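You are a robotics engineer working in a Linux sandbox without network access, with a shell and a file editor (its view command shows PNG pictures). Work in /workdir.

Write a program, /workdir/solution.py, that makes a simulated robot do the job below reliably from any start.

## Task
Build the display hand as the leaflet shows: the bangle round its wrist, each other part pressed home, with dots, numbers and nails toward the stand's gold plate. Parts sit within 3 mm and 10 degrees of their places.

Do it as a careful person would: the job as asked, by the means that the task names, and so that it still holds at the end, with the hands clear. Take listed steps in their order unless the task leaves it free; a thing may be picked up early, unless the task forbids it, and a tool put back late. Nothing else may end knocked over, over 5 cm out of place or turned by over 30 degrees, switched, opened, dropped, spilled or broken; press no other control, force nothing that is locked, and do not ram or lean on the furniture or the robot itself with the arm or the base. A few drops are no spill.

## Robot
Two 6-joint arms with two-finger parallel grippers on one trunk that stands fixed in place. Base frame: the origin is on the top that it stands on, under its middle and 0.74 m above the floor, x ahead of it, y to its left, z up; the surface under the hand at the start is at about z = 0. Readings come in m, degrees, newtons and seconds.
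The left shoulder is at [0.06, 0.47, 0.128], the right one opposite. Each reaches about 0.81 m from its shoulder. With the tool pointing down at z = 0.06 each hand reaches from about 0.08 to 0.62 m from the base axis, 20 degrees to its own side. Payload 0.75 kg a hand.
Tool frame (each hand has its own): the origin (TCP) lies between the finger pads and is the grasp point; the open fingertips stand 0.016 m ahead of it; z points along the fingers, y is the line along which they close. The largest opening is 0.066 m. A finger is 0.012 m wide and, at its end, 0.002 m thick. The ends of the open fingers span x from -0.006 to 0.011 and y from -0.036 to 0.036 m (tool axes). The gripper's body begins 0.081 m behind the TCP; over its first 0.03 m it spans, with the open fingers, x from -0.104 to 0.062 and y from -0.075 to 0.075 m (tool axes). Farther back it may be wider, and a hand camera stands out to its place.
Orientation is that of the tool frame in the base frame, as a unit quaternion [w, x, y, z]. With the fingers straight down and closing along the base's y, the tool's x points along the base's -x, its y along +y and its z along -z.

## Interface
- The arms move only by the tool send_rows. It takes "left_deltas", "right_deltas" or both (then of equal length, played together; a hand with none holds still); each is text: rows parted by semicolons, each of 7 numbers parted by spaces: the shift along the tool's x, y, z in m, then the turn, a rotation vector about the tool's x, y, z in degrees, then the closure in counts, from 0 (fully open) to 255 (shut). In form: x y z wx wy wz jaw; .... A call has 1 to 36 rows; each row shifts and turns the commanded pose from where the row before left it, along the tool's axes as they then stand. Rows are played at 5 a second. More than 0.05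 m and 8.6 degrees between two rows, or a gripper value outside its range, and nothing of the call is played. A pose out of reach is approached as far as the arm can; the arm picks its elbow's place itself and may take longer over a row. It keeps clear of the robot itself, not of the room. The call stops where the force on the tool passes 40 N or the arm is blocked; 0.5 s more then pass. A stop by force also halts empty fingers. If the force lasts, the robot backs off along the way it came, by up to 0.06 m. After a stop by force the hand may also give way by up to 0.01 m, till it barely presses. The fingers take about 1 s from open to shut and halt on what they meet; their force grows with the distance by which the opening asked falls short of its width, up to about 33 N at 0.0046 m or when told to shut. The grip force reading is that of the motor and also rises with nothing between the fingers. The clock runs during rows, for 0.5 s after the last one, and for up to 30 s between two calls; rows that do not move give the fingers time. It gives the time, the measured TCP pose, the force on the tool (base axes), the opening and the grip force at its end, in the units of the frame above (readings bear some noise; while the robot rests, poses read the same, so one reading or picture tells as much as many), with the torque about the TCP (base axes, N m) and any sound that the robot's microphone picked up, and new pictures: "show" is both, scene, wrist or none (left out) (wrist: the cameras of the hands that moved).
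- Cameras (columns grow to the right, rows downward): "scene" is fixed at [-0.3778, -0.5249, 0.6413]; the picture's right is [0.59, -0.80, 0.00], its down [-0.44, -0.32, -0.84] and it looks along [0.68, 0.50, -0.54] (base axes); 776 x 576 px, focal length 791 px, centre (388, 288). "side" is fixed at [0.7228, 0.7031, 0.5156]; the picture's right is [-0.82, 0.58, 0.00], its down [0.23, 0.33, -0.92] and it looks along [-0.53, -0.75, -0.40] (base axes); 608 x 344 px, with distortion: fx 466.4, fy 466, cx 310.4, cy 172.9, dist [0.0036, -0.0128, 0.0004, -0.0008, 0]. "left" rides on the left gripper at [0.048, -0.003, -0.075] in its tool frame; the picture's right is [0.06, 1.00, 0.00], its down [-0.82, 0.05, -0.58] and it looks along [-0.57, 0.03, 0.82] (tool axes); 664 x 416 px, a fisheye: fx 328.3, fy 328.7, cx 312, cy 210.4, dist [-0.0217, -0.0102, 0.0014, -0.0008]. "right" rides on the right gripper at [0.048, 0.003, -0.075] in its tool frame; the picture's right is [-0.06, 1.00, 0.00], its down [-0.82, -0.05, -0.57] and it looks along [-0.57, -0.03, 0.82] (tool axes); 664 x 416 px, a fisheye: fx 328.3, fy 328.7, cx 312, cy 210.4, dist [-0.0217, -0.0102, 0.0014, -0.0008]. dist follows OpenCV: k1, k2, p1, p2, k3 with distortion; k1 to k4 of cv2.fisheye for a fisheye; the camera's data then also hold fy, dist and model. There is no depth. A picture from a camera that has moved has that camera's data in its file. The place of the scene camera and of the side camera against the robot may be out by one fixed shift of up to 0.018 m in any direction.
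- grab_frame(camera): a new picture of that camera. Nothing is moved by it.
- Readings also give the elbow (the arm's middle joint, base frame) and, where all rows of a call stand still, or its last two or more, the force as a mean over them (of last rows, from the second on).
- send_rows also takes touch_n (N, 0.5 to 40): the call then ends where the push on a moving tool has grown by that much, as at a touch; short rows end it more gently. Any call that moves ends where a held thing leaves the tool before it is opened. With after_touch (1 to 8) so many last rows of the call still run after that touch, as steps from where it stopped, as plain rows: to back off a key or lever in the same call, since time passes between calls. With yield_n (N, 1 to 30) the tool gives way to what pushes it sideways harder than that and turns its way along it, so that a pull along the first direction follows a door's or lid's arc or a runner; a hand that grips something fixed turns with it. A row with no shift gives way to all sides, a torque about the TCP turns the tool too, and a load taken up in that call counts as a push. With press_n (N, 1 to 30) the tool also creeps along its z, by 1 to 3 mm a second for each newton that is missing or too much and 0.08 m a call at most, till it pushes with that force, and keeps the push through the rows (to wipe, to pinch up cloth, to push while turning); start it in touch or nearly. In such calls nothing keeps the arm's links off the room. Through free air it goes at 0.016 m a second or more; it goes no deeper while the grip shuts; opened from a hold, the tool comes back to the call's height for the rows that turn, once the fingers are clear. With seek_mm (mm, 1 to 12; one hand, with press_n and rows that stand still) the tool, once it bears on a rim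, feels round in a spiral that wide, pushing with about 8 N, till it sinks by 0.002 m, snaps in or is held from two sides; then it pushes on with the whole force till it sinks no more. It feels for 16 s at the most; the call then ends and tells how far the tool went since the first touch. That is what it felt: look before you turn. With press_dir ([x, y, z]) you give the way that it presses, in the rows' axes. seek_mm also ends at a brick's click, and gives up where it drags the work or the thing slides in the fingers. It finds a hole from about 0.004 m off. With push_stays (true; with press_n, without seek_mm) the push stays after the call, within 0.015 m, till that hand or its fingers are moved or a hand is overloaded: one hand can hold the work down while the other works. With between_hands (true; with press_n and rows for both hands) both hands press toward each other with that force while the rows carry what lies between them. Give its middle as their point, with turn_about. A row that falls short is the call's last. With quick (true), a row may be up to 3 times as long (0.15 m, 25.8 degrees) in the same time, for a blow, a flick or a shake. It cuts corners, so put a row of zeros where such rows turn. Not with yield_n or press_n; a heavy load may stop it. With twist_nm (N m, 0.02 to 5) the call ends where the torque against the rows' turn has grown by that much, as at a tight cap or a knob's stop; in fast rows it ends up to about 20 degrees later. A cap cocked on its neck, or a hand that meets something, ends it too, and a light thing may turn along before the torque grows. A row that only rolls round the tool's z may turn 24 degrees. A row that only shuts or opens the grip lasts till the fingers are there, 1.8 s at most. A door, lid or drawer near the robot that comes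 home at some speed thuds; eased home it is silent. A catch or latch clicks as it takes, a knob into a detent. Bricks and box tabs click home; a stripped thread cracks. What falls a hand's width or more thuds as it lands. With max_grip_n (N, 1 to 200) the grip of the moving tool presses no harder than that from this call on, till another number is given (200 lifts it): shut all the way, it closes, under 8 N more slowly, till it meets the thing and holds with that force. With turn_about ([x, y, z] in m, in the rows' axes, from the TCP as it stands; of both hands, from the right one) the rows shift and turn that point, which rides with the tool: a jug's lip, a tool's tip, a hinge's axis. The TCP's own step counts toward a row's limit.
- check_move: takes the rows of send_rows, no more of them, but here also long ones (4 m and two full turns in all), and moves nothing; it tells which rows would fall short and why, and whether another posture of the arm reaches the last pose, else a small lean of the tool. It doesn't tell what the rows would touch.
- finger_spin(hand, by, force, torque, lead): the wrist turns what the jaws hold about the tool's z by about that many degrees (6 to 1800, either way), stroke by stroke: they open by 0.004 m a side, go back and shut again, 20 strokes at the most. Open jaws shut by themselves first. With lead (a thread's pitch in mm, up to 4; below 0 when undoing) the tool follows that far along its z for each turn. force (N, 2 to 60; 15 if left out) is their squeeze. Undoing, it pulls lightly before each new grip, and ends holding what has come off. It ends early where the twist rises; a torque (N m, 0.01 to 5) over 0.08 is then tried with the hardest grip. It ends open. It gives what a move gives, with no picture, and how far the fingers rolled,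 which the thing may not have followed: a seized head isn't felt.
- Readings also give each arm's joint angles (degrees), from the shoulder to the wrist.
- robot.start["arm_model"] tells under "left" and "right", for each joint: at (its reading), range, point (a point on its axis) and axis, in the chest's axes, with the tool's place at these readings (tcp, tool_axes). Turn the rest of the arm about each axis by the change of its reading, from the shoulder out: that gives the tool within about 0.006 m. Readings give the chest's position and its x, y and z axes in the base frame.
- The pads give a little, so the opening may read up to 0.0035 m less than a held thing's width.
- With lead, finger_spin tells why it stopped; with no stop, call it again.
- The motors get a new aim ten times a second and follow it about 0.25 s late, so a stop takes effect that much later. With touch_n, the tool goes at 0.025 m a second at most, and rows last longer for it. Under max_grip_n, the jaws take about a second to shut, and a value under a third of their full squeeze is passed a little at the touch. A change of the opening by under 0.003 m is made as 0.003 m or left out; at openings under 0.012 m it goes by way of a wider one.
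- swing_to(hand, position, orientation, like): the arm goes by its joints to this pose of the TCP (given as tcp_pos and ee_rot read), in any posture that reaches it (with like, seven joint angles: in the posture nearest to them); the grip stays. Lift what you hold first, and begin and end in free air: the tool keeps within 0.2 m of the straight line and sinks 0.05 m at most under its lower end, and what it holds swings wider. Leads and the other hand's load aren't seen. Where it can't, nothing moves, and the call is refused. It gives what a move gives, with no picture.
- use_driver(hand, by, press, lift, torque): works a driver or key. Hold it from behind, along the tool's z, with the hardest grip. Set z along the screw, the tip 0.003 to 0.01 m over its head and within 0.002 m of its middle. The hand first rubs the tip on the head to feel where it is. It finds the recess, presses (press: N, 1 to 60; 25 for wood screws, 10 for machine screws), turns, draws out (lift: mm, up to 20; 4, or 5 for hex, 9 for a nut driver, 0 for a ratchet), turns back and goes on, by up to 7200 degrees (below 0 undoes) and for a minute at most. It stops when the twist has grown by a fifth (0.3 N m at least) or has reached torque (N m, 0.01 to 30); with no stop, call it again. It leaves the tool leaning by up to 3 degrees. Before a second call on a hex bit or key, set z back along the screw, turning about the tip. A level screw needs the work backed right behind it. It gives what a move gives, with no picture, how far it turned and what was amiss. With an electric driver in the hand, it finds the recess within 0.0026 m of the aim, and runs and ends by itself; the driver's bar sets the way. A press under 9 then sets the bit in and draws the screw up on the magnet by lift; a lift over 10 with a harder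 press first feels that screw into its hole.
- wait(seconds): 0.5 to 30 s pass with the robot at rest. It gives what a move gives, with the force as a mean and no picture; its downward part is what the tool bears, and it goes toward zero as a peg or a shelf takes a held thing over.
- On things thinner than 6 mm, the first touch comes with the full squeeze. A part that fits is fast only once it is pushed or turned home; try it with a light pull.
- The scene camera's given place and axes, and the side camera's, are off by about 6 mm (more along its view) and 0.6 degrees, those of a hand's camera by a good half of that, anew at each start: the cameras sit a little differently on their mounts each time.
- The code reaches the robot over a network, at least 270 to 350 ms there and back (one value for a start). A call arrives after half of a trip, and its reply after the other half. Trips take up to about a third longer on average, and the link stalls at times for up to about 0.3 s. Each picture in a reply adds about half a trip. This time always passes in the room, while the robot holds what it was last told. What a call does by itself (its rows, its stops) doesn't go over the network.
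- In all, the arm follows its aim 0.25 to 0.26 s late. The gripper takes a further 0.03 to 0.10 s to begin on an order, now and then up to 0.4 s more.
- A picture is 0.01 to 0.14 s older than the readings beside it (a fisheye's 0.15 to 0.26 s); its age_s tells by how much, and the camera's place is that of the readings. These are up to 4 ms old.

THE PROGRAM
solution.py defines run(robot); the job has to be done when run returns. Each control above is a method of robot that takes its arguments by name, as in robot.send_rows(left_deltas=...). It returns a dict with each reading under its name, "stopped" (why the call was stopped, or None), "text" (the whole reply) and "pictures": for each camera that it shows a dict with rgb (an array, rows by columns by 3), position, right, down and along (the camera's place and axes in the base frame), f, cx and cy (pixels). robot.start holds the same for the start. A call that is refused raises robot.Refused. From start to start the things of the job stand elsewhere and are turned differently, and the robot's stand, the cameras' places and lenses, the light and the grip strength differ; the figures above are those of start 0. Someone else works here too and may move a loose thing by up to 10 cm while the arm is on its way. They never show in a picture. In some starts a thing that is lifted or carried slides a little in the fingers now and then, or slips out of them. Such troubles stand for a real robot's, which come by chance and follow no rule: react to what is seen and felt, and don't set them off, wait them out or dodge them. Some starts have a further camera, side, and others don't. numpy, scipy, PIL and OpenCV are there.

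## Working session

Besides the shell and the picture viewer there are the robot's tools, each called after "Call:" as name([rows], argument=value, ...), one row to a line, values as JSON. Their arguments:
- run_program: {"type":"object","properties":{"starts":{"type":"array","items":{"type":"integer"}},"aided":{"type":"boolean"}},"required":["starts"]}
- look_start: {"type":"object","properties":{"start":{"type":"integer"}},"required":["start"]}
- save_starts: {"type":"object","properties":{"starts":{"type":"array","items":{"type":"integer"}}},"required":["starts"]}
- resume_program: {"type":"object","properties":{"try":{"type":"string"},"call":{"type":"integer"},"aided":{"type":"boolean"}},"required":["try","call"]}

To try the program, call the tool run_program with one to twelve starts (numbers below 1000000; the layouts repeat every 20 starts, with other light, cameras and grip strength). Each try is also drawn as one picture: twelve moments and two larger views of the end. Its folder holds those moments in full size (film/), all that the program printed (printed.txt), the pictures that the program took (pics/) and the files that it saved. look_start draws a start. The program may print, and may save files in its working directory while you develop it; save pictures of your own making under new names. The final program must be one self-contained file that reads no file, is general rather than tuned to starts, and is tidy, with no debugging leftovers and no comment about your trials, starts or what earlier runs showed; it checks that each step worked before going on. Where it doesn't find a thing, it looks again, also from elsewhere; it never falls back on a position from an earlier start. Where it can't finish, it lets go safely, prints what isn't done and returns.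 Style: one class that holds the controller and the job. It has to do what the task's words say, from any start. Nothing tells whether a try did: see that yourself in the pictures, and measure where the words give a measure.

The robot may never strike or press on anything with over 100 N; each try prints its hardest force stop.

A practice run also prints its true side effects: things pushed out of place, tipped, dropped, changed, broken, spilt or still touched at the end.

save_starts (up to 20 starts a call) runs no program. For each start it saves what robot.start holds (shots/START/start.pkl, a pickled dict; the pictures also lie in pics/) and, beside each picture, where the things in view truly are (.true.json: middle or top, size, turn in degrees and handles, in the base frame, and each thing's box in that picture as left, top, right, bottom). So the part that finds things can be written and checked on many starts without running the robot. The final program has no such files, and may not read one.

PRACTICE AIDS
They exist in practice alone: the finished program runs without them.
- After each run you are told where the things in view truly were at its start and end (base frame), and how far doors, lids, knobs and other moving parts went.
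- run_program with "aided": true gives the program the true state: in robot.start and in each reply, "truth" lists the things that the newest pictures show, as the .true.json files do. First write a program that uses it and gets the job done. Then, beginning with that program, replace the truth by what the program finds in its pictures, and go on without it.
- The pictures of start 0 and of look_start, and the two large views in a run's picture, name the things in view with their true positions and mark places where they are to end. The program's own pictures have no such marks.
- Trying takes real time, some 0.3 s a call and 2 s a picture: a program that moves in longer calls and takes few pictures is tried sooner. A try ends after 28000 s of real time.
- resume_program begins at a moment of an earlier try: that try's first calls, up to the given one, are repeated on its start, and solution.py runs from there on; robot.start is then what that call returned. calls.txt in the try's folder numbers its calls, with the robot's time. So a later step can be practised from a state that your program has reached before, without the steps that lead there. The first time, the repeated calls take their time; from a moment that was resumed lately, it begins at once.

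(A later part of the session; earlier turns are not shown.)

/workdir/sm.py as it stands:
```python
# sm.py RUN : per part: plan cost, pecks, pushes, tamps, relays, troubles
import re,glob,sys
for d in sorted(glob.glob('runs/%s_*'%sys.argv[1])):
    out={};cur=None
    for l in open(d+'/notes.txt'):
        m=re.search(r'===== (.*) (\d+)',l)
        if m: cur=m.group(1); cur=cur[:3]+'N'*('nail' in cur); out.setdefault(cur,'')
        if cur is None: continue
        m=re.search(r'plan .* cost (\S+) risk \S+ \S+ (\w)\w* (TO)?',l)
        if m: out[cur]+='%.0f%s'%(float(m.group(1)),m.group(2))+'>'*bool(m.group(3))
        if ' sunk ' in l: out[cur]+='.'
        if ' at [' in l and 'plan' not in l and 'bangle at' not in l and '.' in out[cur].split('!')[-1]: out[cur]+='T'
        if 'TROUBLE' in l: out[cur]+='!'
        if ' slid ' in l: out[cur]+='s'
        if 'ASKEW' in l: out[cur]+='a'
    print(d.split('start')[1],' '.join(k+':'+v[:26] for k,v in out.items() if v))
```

Call:
run_program(starts=[817,602,800,801,802,803,804,805,806,807,808,809])

```text
start 817: the program ran to its end; ended at 1342 s after 651 calls; force stops 0; side effects: none; picture: runs/033_start817/film.png
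truly, at the start (base frame, m): hand stand middle [0.315, -0.038, 0.017], turned -129.0 degrees; jade bangle middle [0.281, 0.268, 0.01], turned -90.0 degrees; wrist piece middle [0.28, 0.168, 0.032], turned -90.0 degrees; palm piece middle [0.386, 0.219, 0.046], turned -90.0 degrees; thumb piece middle [0.372, -0.333, 0.031], turned -89.0 degrees; index finger piece middle [0.37, -0.222, 0.038], turned -89.0 degrees; middle finger piece middle [0.373, -0.37, 0.044], turned -89.0 degrees; ring finger piece middle [0.371, -0.259, 0.041], turned -89.0 degrees; little finger piece middle [0.372, -0.296, 0.033], turned -89.0 degrees; red nail tip middle [0.28, -0.26, 0.021], turned -89.0 degrees; pink nail tip middle [0.282, -0.371, 0.021], turned -89.0 degrees; gold nail tip middle [0.28, -0.223, 0.021], turned -89.0 degrees; purple nail tip middle [0.281, -0.297, 0.021], turned -89.0 degrees; teal nail tip middle [0.282, -0.334, 0.021], turned -89.0 degrees; pink staff t-shirt middle [0.484, 0.446, 0.049], its own corners (two of the hem, then the upper outer ends) [[0.608, 0.451, 0.013], [0.473, 0.449, 0.005], [0.585, 0.521, 0.005], [0.558, 0.384, 0.005]], the middle of its top edge [0.347, 0.476, 0.006], 12% lying open; shirt basket middle [0.475, 0.45, 0.035], turned -90.0 degrees
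truly, at the end (base frame, m): hand stand middle [0.315, -0.039, 0.017], turned -129.0 degrees; jade bangle middle [0.316, -0.04, 0.024], turned 24.0 degrees; wrist piece middle [0.316, -0.039, 0.046], turned -129.0 degrees; palm piece middle [0.323, -0.03, 0.1], turned -130.0 degrees; thumb piece middle [0.351, 0.004, 0.118], turned -129.0 degrees; index finger piece middle [0.336, -0.015, 0.163], turned -126.0 degrees; middle finger piece middle [0.322, -0.031, 0.17], turned -126.0 degrees; ring finger piece middle [0.309, -0.047, 0.166], turned -130.0 degrees; little finger piece middle [0.296, -0.063, 0.158], turned -126.0 degrees; red nail tip middle [0.351, 0.004, 0.152], turned -130.0 degrees; pink nail tip middle [0.335, -0.014, 0.204], turned -130.0 degrees; gold nail tip middle [0.322, -0.031, 0.217], turned -128.0 degrees; purple nail tip middle [0.309, -0.047, 0.21], turned -132.0 degrees; teal nail tip middle [0.295, -0.063, 0.194], turned -127.0 degrees; white finger tray middle [0.324, -0.297, 0.009], turned -88.0 degrees; grey hand part tray middle [0.326, 0.22, 0.006], turned -91.0 degrees
palm: a move leads out of reach

start 602: the program ran to its end; ended at 1122 s after 581 calls; force stops 0; side effects: none; picture: runs/033_start602/film.png
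truly, at the start (base frame, m): hand stand middle [0.151, 0.002, 0.017], turned -5.0 degrees; jade bangle middle [0.19, 0.317, 0.01], turned -96.0 degrees; wrist piece middle [0.179, 0.218, 0.032], turned -96.0 degrees; palm piece middle [0.289, 0.258, 0.046], turned -96.0 degrees; thumb piece middle [0.284, -0.275, 0.031], turned -87.0 degrees; index finger piece middle [0.278, -0.164, 0.038], turned -87.0 degrees; middle finger piece middle [0.285, -0.312, 0.044], turned -87.0 degrees; ring finger piece middle [0.28, -0.201, 0.041], turned -87.0 degrees; little finger piece middle [0.282, -0.238, 0.033], turned -87.0 degrees; red nail tip middle [0.189, -0.205, 0.021], turned -87.0 degrees; pink nail tip middle [0.195, -0.316, 0.021], turned -87.0 degrees; gold nail tip middle [0.188, -0.168, 0.021], turned -87.0 degrees; purple nail tip middle [0.191, -0.242, 0.021], turned -87.0 degrees; teal nail tip middle [0.193, -0.279, 0.021], turned -87.0 degrees; display hand leaflet middle [0.485, -0.222, 0.133], turned -86.0 degrees; white finger tray middle [0.232, -0.24, 0.009], turned -87.0 degrees
truly, at the end (base frame, m): hand stand middle [0.15, 0.002, 0.017], turned -4.0 degrees; jade bangle middle [0.151, 0.001, 0.024], turned 74.0 degrees; wrist piece middle [0.15, 0.003, 0.046], turned -4.0 degrees; palm piece middle [0.138, 0.004, 0.1], turned -5.0 degrees; thumb piece middle [0.094, 0.007, 0.118], turned -5.0 degrees; index finger piece middle [0.119, 0.005, 0.163], turned -4.0 degrees; middle finger piece middle [0.14, 0.004, 0.17], turned -5.0 degrees; ring finger piece middle [0.16, 0.002, 0.166], turned -5.0 degrees; little finger piece middle [0.181, 0.0, 0.158], turned -5.0 degrees; red nail tip middle [0.094, 0.007, 0.153], turned -5.0 degrees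; pink nail tip middle [0.119, 0.005, 0.205], turned -1.0 degrees; gold nail tip middle [0.139, 0.003, 0.217], turned -4.0 degrees; purple nail tip middle [0.161, 0.001, 0.21], turned -6.0 degrees; teal nail tip middle [0.181, 0.0, 0.194], turned 0.0 degrees; grey hand part tray middle [0.228, 0.265, 0.006], turned -96.0 degrees; white finger tray middle [0.232, -0.241, 0.009], turned -87.0 degrees

start 800: the program ran to its end; ended at 1505 s after 654 calls; force stops 5, the hardest at 44 N; side effects: display leaflet on the floor; picture: runs/033_start800/film.png
truly, at the start (base frame, m): hand stand middle [0.167, -0.047, 0.017], turned -178.0 degrees; jade bangle middle [0.18, 0.288, 0.01], turned -90.0 degrees; wrist piece middle [0.18, 0.188, 0.032], turned -90.0 degrees; palm piece middle [0.285, 0.24, 0.046], turned -90.0 degrees; thumb piece middle [0.27, -0.28, 0.031], turned -84.0 degrees; index finger piece middle [0.259, -0.169, 0.038], turned -84.0 degrees; middle finger piece middle [0.273, -0.317, 0.044], turned -84.0 degrees; ring finger piece middle [0.262, -0.206, 0.041], turned -84.0 degrees; little finger piece middle [0.266, -0.243, 0.033], turned -84.0 degrees; red nail tip middle [0.172, -0.215, 0.021], turned -84.0 degrees; pink nail tip middle [0.183, -0.325, 0.021], turned -84.0 degrees; gold nail tip middle [0.169, -0.178, 0.021], turned -84.0 degrees; purple nail tip middle [0.176, -0.252, 0.021], turned -84.0 degrees; teal nail tip middle [0.179, -0.289, 0.021], turned -84.0 degrees; pink staff t-shirt middle [0.384, 0.496, 0.049], its own corners (two of the hem, then the upper outer ends) [[0.508, 0.501, 0.013], [0.373, 0.499, 0.005], [0.485, 0.571, 0.005], [0.458, 0.434, 0.005]], the middle of its top edge [0.247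, 0.526, 0.006], 12% lying open; shirt basket middle [0.375, 0.5, 0.035], turned -90.0 degrees
truly, at the end (base frame, m): hand stand middle [0.167, -0.047, 0.017], turned -178.0 degrees; jade bangle middle [0.166, -0.049, 0.024], turned 62.0 degrees; wrist piece middle [0.167, -0.048, 0.046], turned -178.0 degrees; palm piece middle [0.179, -0.047, 0.1], turned -177.0 degrees; thumb piece middle [0.223, -0.045, 0.118], turned -179.0 degrees; index finger piece middle [0.198, -0.047, 0.163], turned -180.0 degrees; middle finger piece middle [0.177, -0.048, 0.17], turned -178.0 degrees; ring finger piece middle [0.156, -0.048, 0.166], turned -179.0 degrees; little finger piece middle [0.135, -0.049, 0.158], turned -179.0 degrees; red nail tip middle [0.223, -0.045, 0.152], turned -179.0 degrees; pink nail tip middle [0.199, -0.046, 0.204], turned -179.0 degrees; gold nail tip middle [0.178, -0.047, 0.217], turned -175.0 degrees; purple nail tip middle [0.156, -0.048, 0.211], turned -179.0 degrees; teal nail tip middle [0.135, -0.049, 0.194], turned -177.0 degrees; white finger tray middle [0.218, -0.248, 0.009], turned -84.0 degrees; grey hand part tray middle [0.225, 0.24, 0.006], turned -90.0 degrees
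index nail: the hand met something
index nail: the hand met something
index nail: the hand met something
index nail: the hand met something
index nail: the hand met something
index nail: the index nail is not where it was

start 801: the program ran to its end; ended at 1093 s after 540 calls; force stops 0; side effects: none; picture: runs/033_start801/film.png
truly, at the start (base frame, m): hand stand middle [0.264, -0.015, 0.017], turned -160.0 degrees; jade bangle middle [0.22, 0.286, 0.01], turned -80.0 degrees; wrist piece middle [0.236, 0.187, 0.032], turned -80.0 degrees; palm piece middle [0.331, 0.256, 0.046], turned -80.0 degrees; thumb piece middle [0.336, -0.267, 0.031], turned -77.0 degrees; index finger piece middle [0.312, -0.158, 0.038], turned -77.0 degrees; middle finger piece middle [0.344, -0.303, 0.044], turned -77.0 degrees; ring finger piece middle [0.32, -0.195, 0.041], turned -77.0 degrees; little finger piece middle [0.328, -0.231, 0.033], turned -77.0 degrees; red nail tip middle [0.232, -0.214, 0.021], turned -77.0 degrees; pink nail tip middle [0.256, -0.323, 0.021], turned -77.0 degrees; gold nail tip middle [0.224, -0.178, 0.021], turned -77.0 degrees; purple nail tip middle [0.24, -0.25, 0.021], turned -77.0 degrees; teal nail tip middle [0.248, -0.287, 0.021], turned -77.0 degrees; white finger tray middle [0.279, -0.242, 0.009], turned -77.0 degrees; grey hand part tray middle [0.272, 0.246, 0.006], turned -80.0 degrees
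truly, at the end (base frame, m): hand stand middle [0.265, -0.015, 0.017], turned -160.0 degrees; jade bangle middle [0.263, -0.017, 0.024], turned -10.0 degrees; wrist piece middle [0.265, -0.016, 0.046], turned -160.0 degrees; palm piece middle [0.276, -0.012, 0.1], turned -160.0 degrees; thumb piece middle [0.317, 0.003, 0.118], turned -161.0 degrees; index finger piece middle [0.294, -0.005, 0.163], turned -160.0 degrees; middle finger piece middle [0.275, -0.012, 0.17], turned -161.0 degrees; ring finger piece middle [0.255, -0.02, 0.166], turned -161.0 degrees; little finger piece middle [0.235, -0.027, 0.158], turned -161.0 degrees; red nail tip middle [0.317, 0.004, 0.152], turned -160.0 degrees; pink nail tip middle [0.294, -0.005, 0.204], turned -162.0 degrees; gold nail tip middle [0.274, -0.012, 0.217], turned -161.0 degrees; purple nail tip middle [0.255, -0.019, 0.21], turned -161.0 degrees; teal nail tip middle [0.235, -0.026, 0.194], turned -159.0 degrees; grey hand part tray middle [0.272, 0.246, 0.006], turned -80.0 degrees; white finger tray middle [0.279, -0.242, 0.009], turned -77.0 degrees

start 802: the program ran to its end; ended at 1112 s after 588 calls; force stops 0; side effects: none; picture: runs/033_start802/film.png
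truly, at the start (base frame, m): hand stand middle [0.151, 0.002, 0.017], turned -5.0 degrees; jade bangle middle [0.19, 0.317, 0.01], turned -96.0 degrees; wrist piece middle [0.179, 0.218, 0.032], turned -96.0 degrees; palm piece middle [0.289, 0.258, 0.046], turned -96.0 degrees; thumb piece middle [0.284, -0.275, 0.031], turned -87.0 degrees; index finger piece middle [0.278, -0.164, 0.038], turned -87.0 degrees; middle finger piece middle [0.285, -0.312, 0.044], turned -87.0 degrees; ring finger piece middle [0.28, -0.201, 0.041], turned -87.0 degrees; little finger piece middle [0.282, -0.238, 0.033], turned -87.0 degrees; red nail tip middle [0.189, -0.205, 0.021], turned -87.0 degrees; pink nail tip middle [0.195, -0.316, 0.021], turned -87.0 degrees; gold nail tip middle [0.188, -0.168, 0.021], turned -87.0 degrees; purple nail tip middle [0.191, -0.242, 0.021], turned -87.0 degrees; teal nail tip middle [0.193, -0.279, 0.021], turned -87.0 degrees; display hand leaflet middle [0.485, -0.222, 0.133], turned -86.0 degrees; white finger tray middle [0.232, -0.24, 0.009], turned -87.0 degrees
truly, at the end (base frame, m): hand stand middle [0.15, 0.002, 0.017], turned -4.0 degrees; jade bangle middle [0.149, 0.003, 0.024], turned -13.0 degrees; wrist piece middle [0.15, 0.003, 0.046], turned -4.0 degrees; palm piece middle [0.138, 0.004, 0.1], turned -4.0 degrees; thumb piece middle [0.094, 0.007, 0.118], turned -4.0 degrees; index finger piece middle [0.119, 0.005, 0.163], turned -4.0 degrees; middle finger piece middle [0.139, 0.004, 0.17], turned -5.0 degrees; ring finger piece middle [0.16, 0.002, 0.166], turned -4.0 degrees; little finger piece middle [0.181, 0.001, 0.158], turned -5.0 degrees; red nail tip middle [0.094, 0.007, 0.152], turned -6.0 degrees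; pink nail tip middle [0.119, 0.005, 0.204], turned -4.0 degrees; gold nail tip middle [0.139, 0.003, 0.217], turned -5.0 degrees; purple nail tip middle [0.16, 0.002, 0.21], turned -5.0 degrees; teal nail tip middle [0.181, 0.0, 0.194], turned -3.0 degrees; grey hand part tray middle [0.229, 0.265, 0.006], turned -96.0 degrees; white finger tray middle [0.233, -0.241, 0.009], turned -87.0 degrees

start 803: the program ran to its end; ended at 1173 s after 584 calls; force stops 0; side effects: none; picture: runs/033_start803/film.png
truly, at the start (base frame, m): hand stand middle [0.206, -0.018, 0.017], turned 3.0 degrees; jade bangle middle [0.213, 0.292, 0.01], turned -86.0 degrees; wrist piece middle [0.22, 0.193, 0.032], turned -86.0 degrees; palm piece middle [0.321, 0.251, 0.046], turned -86.0 degrees; thumb piece middle [0.324, -0.287, 0.031], turned -91.0 degrees; index finger piece middle [0.325, -0.176, 0.038], turned -91.0 degrees; middle finger piece middle [0.324, -0.324, 0.044], turned -91.0 degrees; ring finger piece middle [0.325, -0.213, 0.041], turned -91.0 degrees; little finger piece middle [0.324, -0.25, 0.033], turned -91.0 degrees; red nail tip middle [0.234, -0.213, 0.021], turned -91.0 degrees; pink nail tip middle [0.233, -0.324, 0.021], turned -91.0 degrees; gold nail tip middle [0.234, -0.176, 0.021], turned -91.0 degrees; purple nail tip middle [0.234, -0.25, 0.021], turned -91.0 degrees; teal nail tip middle [0.233, -0.287, 0.021], turned -91.0 degrees; grey hand part tray middle [0.261, 0.248, 0.006], turned -86.0 degrees; white finger tray middle [0.274, -0.25, 0.009], turned -91.0 degrees
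truly, at the end (base frame, m): hand stand middle [0.206, -0.018, 0.017], turned 4.0 degrees; jade bangle middle [0.206, -0.018, 0.024], turned 102.0 degrees; wrist piece middle [0.206, -0.017, 0.046], turned 4.0 degrees; palm piece middle [0.194, -0.018, 0.1], turned 4.0 degrees; thumb piece middle [0.15, -0.021, 0.118], turned 4.0 degrees; index finger piece middle [0.174, -0.019, 0.163], turned 2.0 degrees; middle finger piece middle [0.195, -0.018, 0.17], turned 4.0 degrees; ring finger piece middle [0.216, -0.016, 0.166], turned 3.0 degrees; little finger piece middle [0.237, -0.015, 0.158], turned 5.0 degrees; red nail tip middle [0.15, -0.021, 0.153], turned 3.0 degrees; pink nail tip middle [0.174, -0.02, 0.204], turned 4.0 degrees; gold nail tip middle [0.195, -0.018, 0.218], turned 4.0 degrees; purple nail tip middle [0.216, -0.017, 0.21], turned 2.0 degrees; teal nail tip middle [0.237, -0.015, 0.195], turned 6.0 degrees; grey hand part tray middle [0.261, 0.248, 0.006], turned -86.0 degrees; white finger tray middle [0.275, -0.251, 0.009], turned -90.0 degrees

start 804: the program ran to its end; ended at 1278 s after 603 calls; force stops 0; side effects: none; picture: runs/033_start804/film.png
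truly, at the start (base frame, m): hand stand middle [0.285, 0.019, 0.017], turned 87.0 degrees; jade bangle middle [0.28, 0.364, 0.01], turned -86.0 degrees; wrist piece middle [0.288, 0.265, 0.032], turned -86.0 degrees; palm piece middle [0.388, 0.324, 0.046], turned -86.0 degrees; thumb piece middle [0.385, -0.242, 0.031], turned -90.0 degrees; index finger piece middle [0.384, -0.131, 0.038], turned -90.0 degrees; middle finger piece middle [0.386, -0.279, 0.044], turned -90.0 degrees; ring finger piece middle [0.385, -0.168, 0.041], turned -90.0 degrees; little finger piece middle [0.385, -0.205, 0.033], turned -90.0 degrees; red nail tip middle [0.294, -0.168, 0.021], turned -90.0 degrees; pink nail tip middle [0.295, -0.279, 0.021], turned -90.0 degrees; gold nail tip middle [0.294, -0.131, 0.021], turned -90.0 degrees; purple nail tip middle [0.294, -0.205, 0.021], turned -90.0 degrees; teal nail tip middle [0.295, -0.242, 0.021], turned -90.0 degrees; white finger tray middle [0.335, -0.205, 0.009], turned -90.0 degrees; grey hand part tray middle [0.329, 0.32, 0.006], turned -86.0 degrees
truly, at the end (base frame, m): hand stand middle [0.284, 0.02, 0.017], turned 87.0 degrees; jade bangle middle [0.283, 0.019, 0.024], turned 141.0 degrees; wrist piece middle [0.284, 0.02, 0.046], turned 88.0 degrees; palm piece middle [0.283, 0.008, 0.1], turned 87.0 degrees; thumb piece middle [0.281, -0.036, 0.118], turned 87.0 degrees; index finger piece middle [0.282, -0.012, 0.163], turned 88.0 degrees; middle finger piece middle [0.283, 0.009, 0.17], turned 87.0 degrees; ring finger piece middle [0.284, 0.03, 0.166], turned 87.0 degrees; little finger piece middle [0.285, 0.051, 0.158], turned 88.0 degrees; red nail tip middle [0.282, -0.036, 0.152], turned 89.0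 degrees; pink nail tip middle [0.282, -0.012, 0.204], turned 88.0 degrees; gold nail tip middle [0.283, 0.009, 0.217], turned 88.0 degrees; purple nail tip middle [0.284, 0.03, 0.21], turned 89.0 degrees; teal nail tip middle [0.285, 0.051, 0.194], turned 87.0 degrees; grey hand part tray middle [0.329, 0.32, 0.006], turned -86.0 degrees; white finger tray middle [0.336, -0.205, 0.009], turned -90.0 degrees

start 805: the program ran to its end; ended at 1417 s after 683 calls; force stops 0; side effects: none; picture: runs/033_start805/film.png
truly, at the start (base frame, m): hand stand middle [0.255, -0.001, 0.017], turned 79.0 degrees; jade bangle middle [0.265, 0.304, 0.01], turned -86.0 degrees; wrist piece middle [0.272, 0.205, 0.032], turned -86.0 degrees; palm piece middle [0.373, 0.264, 0.046], turned -86.0 degrees; thumb piece middle [0.356, -0.291, 0.031], turned -95.0 degrees; index finger piece middle [0.366, -0.181, 0.038], turned -95.0 degrees; middle finger piece middle [0.353, -0.328, 0.044], turned -95.0 degrees; ring finger piece middle [0.363, -0.217, 0.041], turned -95.0 degrees; little finger piece middle [0.36, -0.254, 0.033], turned -95.0 degrees; red nail tip middle [0.272, -0.21, 0.021], turned -95.0 degrees; pink nail tip middle [0.263, -0.321, 0.021], turned -95.0 degrees; gold nail tip middle [0.275, -0.173, 0.021], turned -95.0 degrees; purple nail tip middle [0.269, -0.247, 0.021], turned -95.0 degrees; teal nail tip middle [0.266, -0.284, 0.021], turned -95.0 degrees; white finger tray middle [0.31, -0.25, 0.009], turned -95.0 degrees; grey hand part tray middle [0.313, 0.26, 0.006], turned -86.0 degrees
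truly, at the end (base frame, m): hand stand middle [0.255, -0.001, 0.017], turned 79.0 degrees; jade bangle middle [0.254, -0.002, 0.024], turned 159.0 degrees; wrist piece middle [0.254, -0.001, 0.046], turned 79.0 degrees; palm piece middle [0.252, -0.012, 0.1], turned 79.0 degrees; thumb piece middle [0.243, -0.056, 0.118], turned 79.0 degrees; index finger piece middle [0.248, -0.032, 0.163], turned 79.0 degrees; middle finger piece middle [0.252, -0.011, 0.17], turned 79.0 degrees; ring finger piece middle [0.256, 0.009, 0.166], turned 79.0 degrees; little finger piece middle [0.26, 0.03, 0.158], turned 79.0 degrees; red nail tip middle [0.244, -0.056, 0.152], turned 80.0 degrees; pink nail tip middle [0.248, -0.032, 0.204], turned 75.0 degrees; gold nail tip middle [0.252, -0.012, 0.217], turned 80.0 degrees; purple nail tip middle [0.256, 0.009, 0.21], turned 80.0 degrees; teal nail tip middle [0.26, 0.03, 0.194], turned 80.0 degrees; grey hand part tray middle [0.312, 0.26, 0.006], turned -86.0 degrees; white finger tray middle [0.31, -0.25, 0.009], turned -95.0 degrees
ring nail: it has not snapped home

start 806: the program ran to its end; ended at 1322 s after 671 calls; force stops 0; side effects: none; picture: runs/033_start806/film.png
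truly, at the start (base frame, m): hand stand middle [0.272, -0.025, 0.017], turned -83.0 degrees; jade bangle middle [0.227, 0.298, 0.01], turned -99.0 degrees; wrist piece middle [0.212, 0.2, 0.032], turned -99.0 degrees; palm piece middle [0.324, 0.235, 0.046], turned -99.0 degrees; thumb piece middle [0.328, -0.279, 0.031], turned -79.0 degrees; index finger piece middle [0.306, -0.17, 0.038], turned -79.0 degrees; middle finger piece middle [0.335, -0.315, 0.044], turned -79.0 degrees; ring finger piece middle [0.313, -0.206, 0.041], turned -79.0 degrees; little finger piece middle [0.32, -0.243, 0.033], turned -79.0 degrees; red nail tip middle [0.224, -0.224, 0.021], turned -79.0 degrees; pink nail tip middle [0.246, -0.333, 0.021], turned -79.0 degrees; gold nail tip middle [0.217, -0.188, 0.021], turned -79.0 degrees; purple nail tip middle [0.232, -0.261, 0.021], turned -79.0 degrees; teal nail tip middle [0.239, -0.297, 0.021], turned -79.0 degrees; white finger tray middle [0.271, -0.253, 0.009], turned -79.0 degrees; grey hand part tray middle [0.264, 0.244, 0.006], turned -99.0 degrees
truly, at the end (base frame, m): hand stand middle [0.272, -0.025, 0.017], turned -83.0 degrees; jade bangle middle [0.271, -0.025, 0.024], turned -92.0 degrees; wrist piece middle [0.272, -0.025, 0.046], turned -83.0 degrees; palm piece middle [0.271, -0.014, 0.1], turned -82.0 degrees; thumb piece middle [0.265, 0.03, 0.118], turned -81.0 degrees; index finger piece middle [0.268, 0.006, 0.163], turned -85.0 degrees; middle finger piece middle [0.271, -0.015, 0.17], turned -82.0 degrees; ring finger piece middle [0.274, -0.036, 0.166], turned -83.0 degrees; little finger piece middle [0.277, -0.057, 0.158], turned -83.0 degrees; red nail tip middle [0.264, 0.03, 0.152],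 turned -81.0 degrees; pink nail tip middle [0.268, 0.006, 0.205], turned -82.0 degrees; gold nail tip middle [0.271, -0.015, 0.217], turned -85.0 degrees; purple nail tip middle [0.273, -0.036, 0.21], turned -84.0 degrees; teal nail tip middle [0.276, -0.057, 0.194], turned -81.0 degrees; white finger tray middle [0.27, -0.254, 0.009], turned -78.0 degrees; grey hand part tray middle [0.263, 0.244, 0.006], turned -99.0 degrees

start 807: the program ran to its end; ended at 1157 s after 558 calls; force stops 0; side effects: none; picture: runs/033_start807/film.png
truly, at the start (base frame, m): hand stand middle [0.233, 0.008, 0.017], turned 66.0 degrees; jade bangle middle [0.236, 0.312, 0.01], turned -92.0 degrees; wrist piece middle [0.232, 0.212, 0.032], turned -92.0 degrees; palm piece middle [0.339, 0.259, 0.046], turned -92.0 degrees; thumb piece middle [0.328, -0.27, 0.031], turned -77.0 degrees; index finger piece middle [0.303, -0.162, 0.038], turned -77.0 degrees; middle finger piece middle [0.336, -0.306, 0.044], turned -77.0 degrees; ring finger piece middle [0.311, -0.198, 0.041], turned -77.0 degrees; little finger piece middle [0.319, -0.234, 0.033], turned -77.0 degrees; red nail tip middle [0.223, -0.218, 0.021], turned -77.0 degrees; pink nail tip middle [0.248, -0.326, 0.021], turned -77.0 degrees; gold nail tip middle [0.214, -0.182, 0.021], turned -77.0 degrees; purple nail tip middle [0.231, -0.254, 0.021], turned -77.0 degrees; teal nail tip middle [0.24, -0.29, 0.021], turned -77.0 degrees; display hand leaflet middle [0.539, -0.213, 0.133], turned -90.0 degrees; white finger tray middle [0.271, -0.245, 0.009], turned -77.0 degrees
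truly, at the end (base frame, m): hand stand middle [0.233, 0.008, 0.017], turned 66.0 degrees; jade bangle middle [0.234, 0.008, 0.024], turned 126.0 degrees; wrist piece middle [0.232, 0.008, 0.046], turned 67.0 degrees; palm piece middle [0.228, -0.003, 0.1], turned 66.0 degrees; thumb piece middle [0.21, -0.043, 0.118], turned 67.0 degrees; index finger piece middle [0.22, -0.021, 0.163], turned 66.0 degrees; middle finger piece middle [0.228, -0.002, 0.17], turned 67.0 degrees; ring finger piece middle [0.237, 0.017, 0.166], turned 67.0 degrees; little finger piece middle [0.245, 0.037, 0.158], turned 67.0 degrees; red nail tip middle [0.211, -0.043, 0.152], turned 67.0 degrees; pink nail tip middle [0.22, -0.021, 0.204], turned 65.0 degrees; gold nail tip middle [0.228, -0.002, 0.218], turned 69.0 degrees; purple nail tip middle [0.237, 0.017, 0.211], turned 65.0 degrees; teal nail tip middle [0.245, 0.036, 0.195], turned 66.0 degrees; grey hand part tray middle [0.278, 0.262, 0.006], turned -92.0 degrees; white finger tray middle [0.271, -0.245, 0.009], turned -77.0 degrees

start 808: the program ran to its end; ended at 1102 s after 558 calls; force stops 0; side effects: none; picture: runs/033_start808/film.png
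truly, at the start (base frame, m): hand stand middle [0.189, -0.05, 0.017], turned -24.0 degrees; jade bangle middle [0.225, 0.244, 0.01], turned -89.0 degrees; wrist piece middle [0.227, 0.144, 0.032], turned -89.0 degrees; palm piece middle [0.331, 0.198, 0.046], turned -89.0 degrees; thumb piece middle [0.311, -0.337, 0.031], turned -85.0 degrees; index finger piece middle [0.301, -0.227, 0.038], turned -85.0 degrees; middle finger piece middle [0.315, -0.374, 0.044], turned -85.0 degrees; ring finger piece middle [0.304, -0.264, 0.041], turned -85.0 degrees; little finger piece middle [0.308, -0.301, 0.033], turned -85.0 degrees; red nail tip middle [0.214, -0.272, 0.021], turned -85.0 degrees; pink nail tip middle [0.225, -0.383, 0.021], turned -85.0 degrees; gold nail tip middle [0.21, -0.236, 0.021], turned -85.0 degrees; purple nail tip middle [0.217, -0.309, 0.021], turned -85.0 degrees; teal nail tip middle [0.221, -0.346, 0.021], turned -85.0 degrees; pink staff t-shirt middle [0.434, 0.446, 0.049], its own corners (two of the hem, then the upper outer ends) [[0.558, 0.451, 0.013], [0.422, 0.449, 0.005], [0.535, 0.521, 0.005], [0.508, 0.384, 0.005]], the middle of its top edge [0.297, 0.477, 0.006], 12% lying open; shirt basket middle [0.425, 0.45, 0.035], turned -90.0 degrees
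truly, at the end (base frame, m): hand stand middle [0.189, -0.05, 0.017], turned -24.0 degrees; jade bangle middle [0.189, -0.05, 0.024], turned -56.0 degrees; wrist piece middle [0.19, -0.049, 0.046], turned -23.0 degrees; palm piece middle [0.179, -0.045, 0.1], turned -23.0 degrees; thumb piece middle [0.138, -0.027, 0.118], turned -23.0 degrees; index finger piece middle [0.161, -0.037, 0.163], turned -24.0 degrees; middle finger piece middle [0.18, -0.045, 0.17], turned -24.0 degrees; ring finger piece middle [0.199, -0.053, 0.166], turned -24.0 degrees; little finger piece middle [0.218, -0.062, 0.158], turned -22.0 degrees; red nail tip middle [0.138, -0.028, 0.153], turned -23.0 degrees; pink nail tip middle [0.16, -0.037, 0.204], turned -23.0 degrees; gold nail tip middle [0.18, -0.046, 0.217], turned -23.0 degrees; purple nail tip middle [0.199, -0.054, 0.21], turned -24.0 degrees; teal nail tip middle [0.218, -0.062, 0.194], turned -21.0 degrees; white finger tray middle [0.258, -0.306, 0.009], turned -84.0 degrees; grey hand part tray middle [0.271, 0.197, 0.006], turned -89.0 degrees

start 809: the program ran to its end; ended at 1818 s after 496 calls; force stops 0; side effects: none; picture: runs/033_start809/film.png
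truly, at the start (base frame, m): hand stand middle [0.288, 0.046, 0.017], turned 129.0 degrees; jade bangle middle [0.278, 0.365, 0.01], turned -100.0 degrees; wrist piece middle [0.261, 0.266, 0.032], turned -100.0 degrees; palm piece middle [0.373, 0.299, 0.046], turned -100.0 degrees; thumb piece middle [0.368, -0.229, 0.031], turned -85.0 degrees; index finger piece middle [0.359, -0.119, 0.038], turned -85.0 degrees; middle finger piece middle [0.371, -0.266, 0.044], turned -85.0 degrees; ring finger piece middle [0.362, -0.156, 0.041], turned -85.0 degrees; little finger piece middle [0.365, -0.192, 0.033], turned -85.0 degrees; red nail tip middle [0.272, -0.163, 0.021], turned -85.0 degrees; pink nail tip middle [0.281, -0.274, 0.021], turned -85.0 degrees; gold nail tip middle [0.268, -0.127, 0.021], turned -85.0 degrees; purple nail tip middle [0.275, -0.2, 0.021], turned -85.0 degrees; teal nail tip middle [0.278, -0.237, 0.021], turned -85.0 degrees; white finger tray middle [0.315, -0.197, 0.009], turned -85.0 degrees; display hand leaflet middle [0.587, -0.081, 0.133], turned -102.0 degrees
truly, at the end (base frame, m): hand stand middle [0.288, 0.046, 0.017], turned 129.0 degrees; jade bangle middle [0.287, 0.046, 0.024], turned 96.0 degrees; wrist piece middle [0.287, 0.046, 0.046], turned 130.0 degrees; palm piece middle [0.149, 0.34, 0.015], turned -17.0 degrees; thumb piece middle [0.368, -0.229, 0.031], turned -85.0 degrees; index finger piece middle [0.359, -0.119, 0.038], turned -85.0 degrees; middle finger piece middle [0.371, -0.266, 0.044], turned -85.0 degrees; ring finger piece middle [0.362, -0.156, 0.041], turned -85.0 degrees; little finger piece middle [0.365, -0.192, 0.033], turned -85.0 degrees; red nail tip middle [0.272, -0.163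, 0.021], turned -85.0 degrees; pink nail tip middle [0.281, -0.274, 0.021], turned -85.0 degrees; gold nail tip middle [0.268, -0.127, 0.021], turned -85.0 degrees; purple nail tip middle [0.275, -0.2, 0.021], turned -85.0 degrees; teal nail tip middle [0.278, -0.237, 0.021], turned -85.0 degrees; grey hand part tray middle [0.313, 0.309, 0.006], turned -99.0 degrees; white finger tray middle [0.315, -0.197, 0.009], turned -85.0 degrees
bangle: it slipped out of the jaws
palm: it slipped out of the jaws
palm: it slipped out of the jaws
palm: no grasp reaches both the part and its seat
palm: no grasp reaches both the part and its seat
palm: it is nowhere to be seen
Not fitted: palm, thumb, little, index, ring, middle, thumb nail, little nail, index nail, ring nail, middle nail
```

```bash
cd /workdir; python3 sm.py 033; awk '/===== index nail 0/,/===== ring nail/' runs/033_start800/notes.txt | grep -v -E 'miss|push' | tr -s ' ' | cut -c1-210 | head -50
```

```text
602 wri:1l. ban:3l. pal:1l. thu:1r. lit:1r. ind:1r. rin:1r. mid:1r. thuN:2r. litN:2r.. indN:3r. rinN:2r. midN:2r.
800 wri:1l. ban:5l.T pal:1l. thu:1r. lit:1r. ind:1r. rin:1r. mid:1r. thuN:2r. litN:3rs. indN:3r!3r!3r!4r!4r!6r!4r. rinN:2r. midN:3r.
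801 wri:1l. ban:4l. pal:1l. thu:1r. lit:1r. ind:1r. rin:1r. mid:1r. thuN:3r. litN:2r. indN:4r. rinN:2r. midN:3r.
802 wri:1l. ban:3l.T pal:1l... thu:1r. lit:1r. ind:1r. rin:1r. mid:1r. thuN:2r. litN:3r. indN:3r. rinN:2r. midN:2r.
803 wri:1l. ban:3l. pal:1l. thu:1r. lit:1r. ind:1r.. rin:1r. mid:1r. thuN:2r. litN:2r. indN:3r. rinN:2r. midN:2r.
804 wri:1l. ban:2l. pal:1l.... thu:1r. lit:2r. ind:1r. rin:2r. mid:1r. thuN:2r. litN:5r. indN:3r. rinN:5r. midN:6r.
805 wri:1l. ban:2l. pal:1l.... thu:1r. lit:2r. ind:1r. rin:1r. mid:1ra. thuN:2r. litN:4r. indN:2r. rinN:3r.T!2r. midN:3r.
806 wri:1l. ban:3l.TT pal:1l... thu:1r. lit:1r. ind:2r.. rin:1r. mid:1r. thuN:3r. litN:2r. indN:4r. rinN:2r. midN:2r.
807 wri:1l. ban:3l. pal:1l. thu:1r. lit:1r. ind:1r. rin:1r. mid:1r. thuN:2r. litN:4r. indN:3r. rinN:3r. midN:3r.
808 wri:1l. ban:2l.T pal:1l... thu:1r. lit:1r. ind:1r. rin:1r. mid:1r. thuN:2r. litN:3r. indN:4r. rinN:2r. midN:2r.
809 wri:1l. ban:3l!2l. pal:1l!12l>9l>1l!!!!
817 wri:3l. ban:5l. pal:5l!1r. thu:1r. lit:1r. ind:1r. rin:1r. mid:1r.. thuN:6ra. litN:2r. indN:4r. rinN:2r. midN:3r.
[467 931] ===== index nail 0
[467 931] plan index nail cost 2.97 risk 0.0 0.0 right at [ 0.6 -0.2 19.6] z [ 0.1 -0. -1. ] y [0.3 1. 0. ] q [ 70.7 19.1 69.2 1.1 93.7 -99.5]
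[468 940] ! stopped in row 26 (right hand): the force on the tool passed its limit at 44 N (the readin None F [2. 1.3 6.3] w 26.7
[468 940] TROUBLE index nail the hand met something
[468 940] ===== index nail 1
[470 942] plan index nail cost 3.30 risk 0.0 0.0 right at [-2. 0. 19.5] z [-0. 0. -1.] y [-0. -1. 0.] q [72.7 19.2 68.9 -4.7 93.5 67.3]
[476 959] ! stopped in row 11 (right hand): the force on the tool passed its limit at 40 N (the readin None F [3.7 3.4 5.3] w 25.5
[476 959] TROUBLE index nail the hand met something
[476 959] ===== index nail 2
[478 962] plan index nail cost 3.40 risk 0.0 0.0 right at [-1.7 -1. 19.5] z [-0. -0. -1.] y [ 0.5 -0.9 0. ] q [72.9 19.5 68.5 -4.8 93.7 37.4]
[480 967] ! stopped in row 8 (right hand): the force on the tool passed its limit at 43 N (the reading None F [4.2 2.6 7.3] w 25.2
[480 967] TROUBLE index nail the hand met something
[480 967] ===== index nail 3
[482 970] plan index nail cost 3.55 risk 0.0 0.0 right at [ 1.9 0.5 19.5] z [ 0. 0. -1.] y [-0.3 1. 0. ] q [ 73.4 18.3 70.2 -4.9 92.7 -127. ]
[484 978] ! stopped in row 24 (right hand): the force on the tool passed its limit at 40 N (the readin None F [-1.8 0.9 5.3] w 25.2
[484 978] TROUBLE index nail the hand met something
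[484 978] ===== index nail 4
[486 982] plan index nail cost 3.72 risk 0.0 0.0 right at [-1.7 1. 19.5] z [-0. 0. -1.] y [-0.5 -0.9 0. ] q [72.7 18.8 69.5 -4.6 93.2 97.2]
[492 998] ! stopped in row 10 (right hand): the force on the tool passed its limit at 40 N (the readin None F [3.5 2.2 5.4] w 25.8
[492 998] TROUBLE index nail the hand met something
[492 998] ===== index nail 5
[494 1001] plan index nail cost 5.98 risk 3.0 0.0 right at [ 0.6 -0.2 19.6] z [ 0.1 -0. -1. ] y [0.3 1. 0. ] q [ 70.7 19.1 69.1 1. 93.8 -99.4]
[499] look sta 1.00/16/0.1 indN 0.13/33/0.3
[499 1015] TROUBLE index nail the index nail is not where it was
[499 1015] ===== index nail 6
[503 1022] vantage right [ 573.8 -208.3 0. ] 0.34 22 23 0
[505 1024] scores ['ind'] [[78, 41]]
[505] look indN 0.79/21/0.2
[507 1051] vantage right [ 639.6 -110.1 29.7] 0.22 42 -3 0
[508 1051] scores ['ind'] [[]]
[510 1068] vantage right [ 639.6 -110.1 29.7] 0.22 42 47 0
[511 1068] scores ['ind'] [[]]
[513 1083] vantage right [ 639.6 -110.1 29.7] 0.22 42 12 0
[514 1083] scores ['ind'] [[40]]
[516 1098] vantage right [ 639.6 -110.1 29.7] 0.22 42 57 0
[517 1098] scores ['ind'] [[]]
[518 1112] ! thud, thud, thud F [3.7 4.9 2.2] w 66.1
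[519 1114] vantage right [ 330. -180. 0.] 0.34 22 38 0
[520] look sta 0.99/96/0.3 wri 0.54/39/0.1 ban 0.87/84/0.7 pal 0.73/113/0.2 thu 0.57/20/0.1 lit 0.96/16/0.0 ind 0.91/32/0.1 rin 0.95/40/0.1 mid 0.90/57/0.1
[520 1114] scores ['ind'] [[]]
[522 1148] vantage right [ 330. -360. 0.] 0.34 22 17 0
[523] look sta 0.99/57/0.3 wri 0.51/20/0.2 ban 0.90/50/0.4 pal 0.86/29/0.1 thu 0.83/17/0.0 midN 0.95/24/0.0
[523 1148] scores ['ind'] [[]]
[525 1170] vantage right [330. 0. 0.] 0.34 22 52 0
[526] look sta 0.87/41/0.9 pal 0.63/44/0.3 thu 0.22/15/0.3 ind 0.82/49/0.4 mid 0.83/31/0.1 thuN 0.88/28/0.3
[526 1170] scores ['ind'] [[]]
[528 1205] vantage right [ 150. -180. 0.] 0.34 22 57 0
[529] look sta 0.98/71/0.4 wri 0.46/36/0.1 ban 0.91/77/0.3 pal 0.75/91/0.1 thu 0.58/12/0.1 lit 0.81/23/0.1 ind 0.84/41/0.2 rin 0.77/46/0.1 mid 0.87/52/0.1 thuN 0.89/26/0.1 litN 0.97/31/0.2 rinN 0.71/27/0.4 midN
[529 1205] scores ['ind'] [[92, 53, 41]]
[529] look indN 0.92/26/0.8
```

View /workdir/runs/033_start800/film.png

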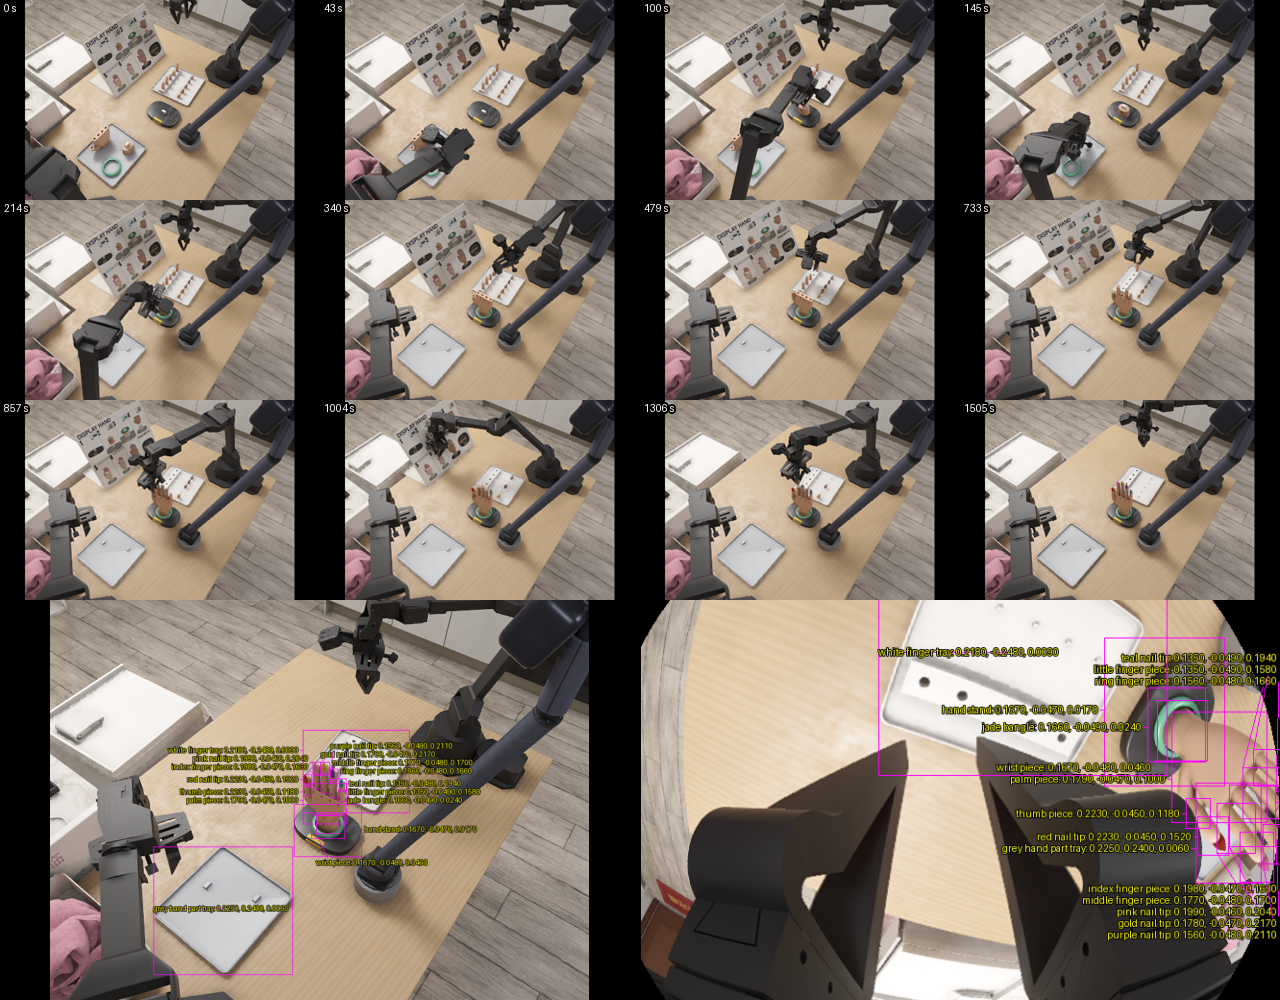

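```bash
cd /workdir && awk '/===== thumb 0/,/plan thumb/' runs/033_start800/notes.txt | grep -v -E 'miss|push' | tr -s ' ' | cut -c1-230 | head -70
```

```text
[162 313] ===== thumb 0
[166 326] vantage right [152.3 -54.9 58.1] 0.3 30 55 0
[167] look sta 0.94/92/44.2 wri 0.24/42/0.6 ban 0.85/83/0.9 pal 0.78/181/0.5
[169 332] vantage right [ 270. -250. 0.] 0.34 22 35 0
[170] look sta 0.99/66/2.3 wri 0.47/32/0.3 ban 0.90/69/0.8 pal 0.91/45/0.3
[170 332] scores ['thu', 'lit', 'ind', 'rin', 'mid', 'thu', 'lit', 'ind', 'rin', 'mid'] [[60, 46, 55, 85, 0, 0, 0, 0, 0], [61, 59, 0, 45, 72, 0, 0, 0, 0], [89, 70, 61, 60, 0, 0, 0, 0, 0], [74, 78, 52, 52, 0, 0, 0, 0, 0], [58, 63, 
[170] look thu 0.85/46/0.0 lit 0.73/38/0.0 ind 0.89/43/0.0 rin 0.79/47/0.1 mid 0.77/52/0.4 thuN 0.94/27/0.3 litN 0.84/20/0.3 rinN 0.89/24/0.3 midN 0.81/24/0.2
[172 341] vantage right [ 264. -242.6 37. ] 0.22 42 -14 0
[173] look sta 0.98/30/0.9
[173 341] scores ['thu', 'lit', 'ind', 'rin', 'mid'] [[51, 77, 61, 51, 49, 0, 0], [0, 0, 48, 52, 0, 78, 0], [72, 0, 84, 63, 0, 47, 51], [75, 0, 67, 75, 0, 48, 0], [87, 0, 60, 58, 0, 0, 0]]
[173] look thu 0.77/60/0.1 lit 0.79/55/0.1 ind 0.84/70/0.2 rin 0.75/76/0.1 mid 0.87/51/1.3
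[173 341] row thumb 6
[173] look thu 0.80/59/0.4
[173 341] row little 5
[173] look lit 0.77/55/0.0
[173 341] row index 11
[173] look ind 0.85/72/0.3
[173 341] row ring 6
[173] look rin 0.76/73/0.2
[173 341] row middle 9
[173] look mid 0.87/52/0.2
[173 341] marks ['thumb', 'little', 'index', 'ring', 'middle'] 0.5 1.9
[175 346] vantage right [ 172.8 -234. 24. ] 0.22 42 -18 0
[176] look sta 0.99/61/0.6 wri 0.45/55/0.5 ban 0.79/85/0.2 pal 0.94/33/0.3 thu 0.81/47/0.6 lit 0.87/45/0.2 rin 0.84/61/0.2 mid 0.83/60/0.6
[176 346] scores ['thu', 'lit', 'ind', 'rin', 'mid'] [[87, 0, 0, 0], [0, 93, 0, 0], [0, 0, 0, 0], [0, 0, 91, 0], [0, 0, 0, 81]]
[176] look thuN 0.88/47/0.0 litN 0.94/41/0.1 rinN 0.91/45/0.1 midN 0.81/51/0.1
[176 346] row thumb nail 1
[176] look thuN 0.89/47/0.1
[176 346] row little nail 2
[176] look litN 0.92/37/0.3
[176 346] row ring nail 2
[176] look rinN 0.91/44/0.4
[176 346] row middle nail 0
[176] look midN 0.80/51/0.2
[178 355] vantage right [ 270. -250. 0.] 0.34 22 35 0
[179] look sta 0.98/65/0.4 wri 0.48/32/0.2 ban 0.91/69/0.3 pal 0.91/47/0.0 thu 0.91/46/1.4 lit 0.72/37/0.1 ind 0.86/43/0.3 rin 0.80/45/0.2 mid 0.86/51/1.3 thuN 0.97/26/0.3 litN 0.91/20/0.9 rinN 0.88/24/0.6 midN 0.97/25/0.3
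[179 355] scores ['ind'] [[]]
[181 359] vantage right [ 330. -180. 0.] 0.34 22 38 0
[182] look sta 0.99/91/0.7 wri 0.55/40/0.2 ban 0.90/83/0.4 pal 0.86/200/0.3 thu 0.90/25/0.3 lit 0.89/37/0.1 ind 0.88/46/0.1 rin 0.88/45/0.1
[182 359] scores ['ind'] [[51, 40]]
[182] look indN 0.68/24/1.5
[184 366] vantage right [ 516.8 -116.4 24. ] 0.22 42 -4 0
[185 366] scores ['ind'] [[]]
[187 374] vantage right [ 516.8 -116.4 24. ] 0.22 42 46 0
[188 374] scores ['ind'] [[50]]
[190 384] vantage right [ 516.8 -116.4 24. ] 0.22 42 -34 0
[191 384] scores ['ind'] [[]]
[194 397] vantage right [ 516.8 -116.4 24. ] 0.22 42 76 0
[195] look sta 0.97/45/1.2
[195 397] scores ['ind'] [[63]]
[195] look indN 0.63/44/0.1
[195 397] row thumb nail -0
[195 397] row little nail -0
[195 397] row ring nail 0
[195 397] row middle nail -0
[195 397] plan thumb cost 0.78 risk 0.0 0.0 right at [-2. 0. 34.] z [-0. 0. -1.] y [-0. -1. 0.] q [70. 21.6 78.2 -5. 81.5 63.4]
```

```bash
cd /workdir && cat om.py | cut -c1-200; python3 - <<'EOF'
import cv2,numpy as np
ims=[cv2.resize(cv2.imread(f'runs/033_start800/o{n}.jpg'),None,fx=.6,fy=.6,interpolation=cv2.INTER_AREA) for n in (170,176,182,195)]
cv2.imwrite('v/m.png',np.vstack([np.hstack(ims[:2]),np.hstack(ims[2:])]))
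EOF
```

```text
import sys,glob; from mont import *
# om.py 14_200:207,209 14_219:213 [box=..] [raw]
box=[170,0,470,260]; ims=[]; raw='raw' in sys.argv
for s in sys.argv[1:]:
    if s.startswith('box='): box=[int(v) for v in s[4:].split(',')]
for s in sys.argv[1:]:
    if ':' not in s: continue
    a,ns=s.split(':'); a=a.split('_'); d=f'runs/{int(a[0]):03d}_start{a[1]}'
    for n in ns.split(','):
        im=cv2.imread(f'{d}/o{int(n):03d}.jpg')[2*box[1]:2*box[3],2*box[0]:2*box[2]]
        k=420/im.shape[1]; ims.append(lab(cv2.resize(im,None,fx=k,fy=k,interpolation=cv2.INTER_CUBIC),n))
grid(ims,3 if len(ims)>4 else len(ims),'v/m.png')
```

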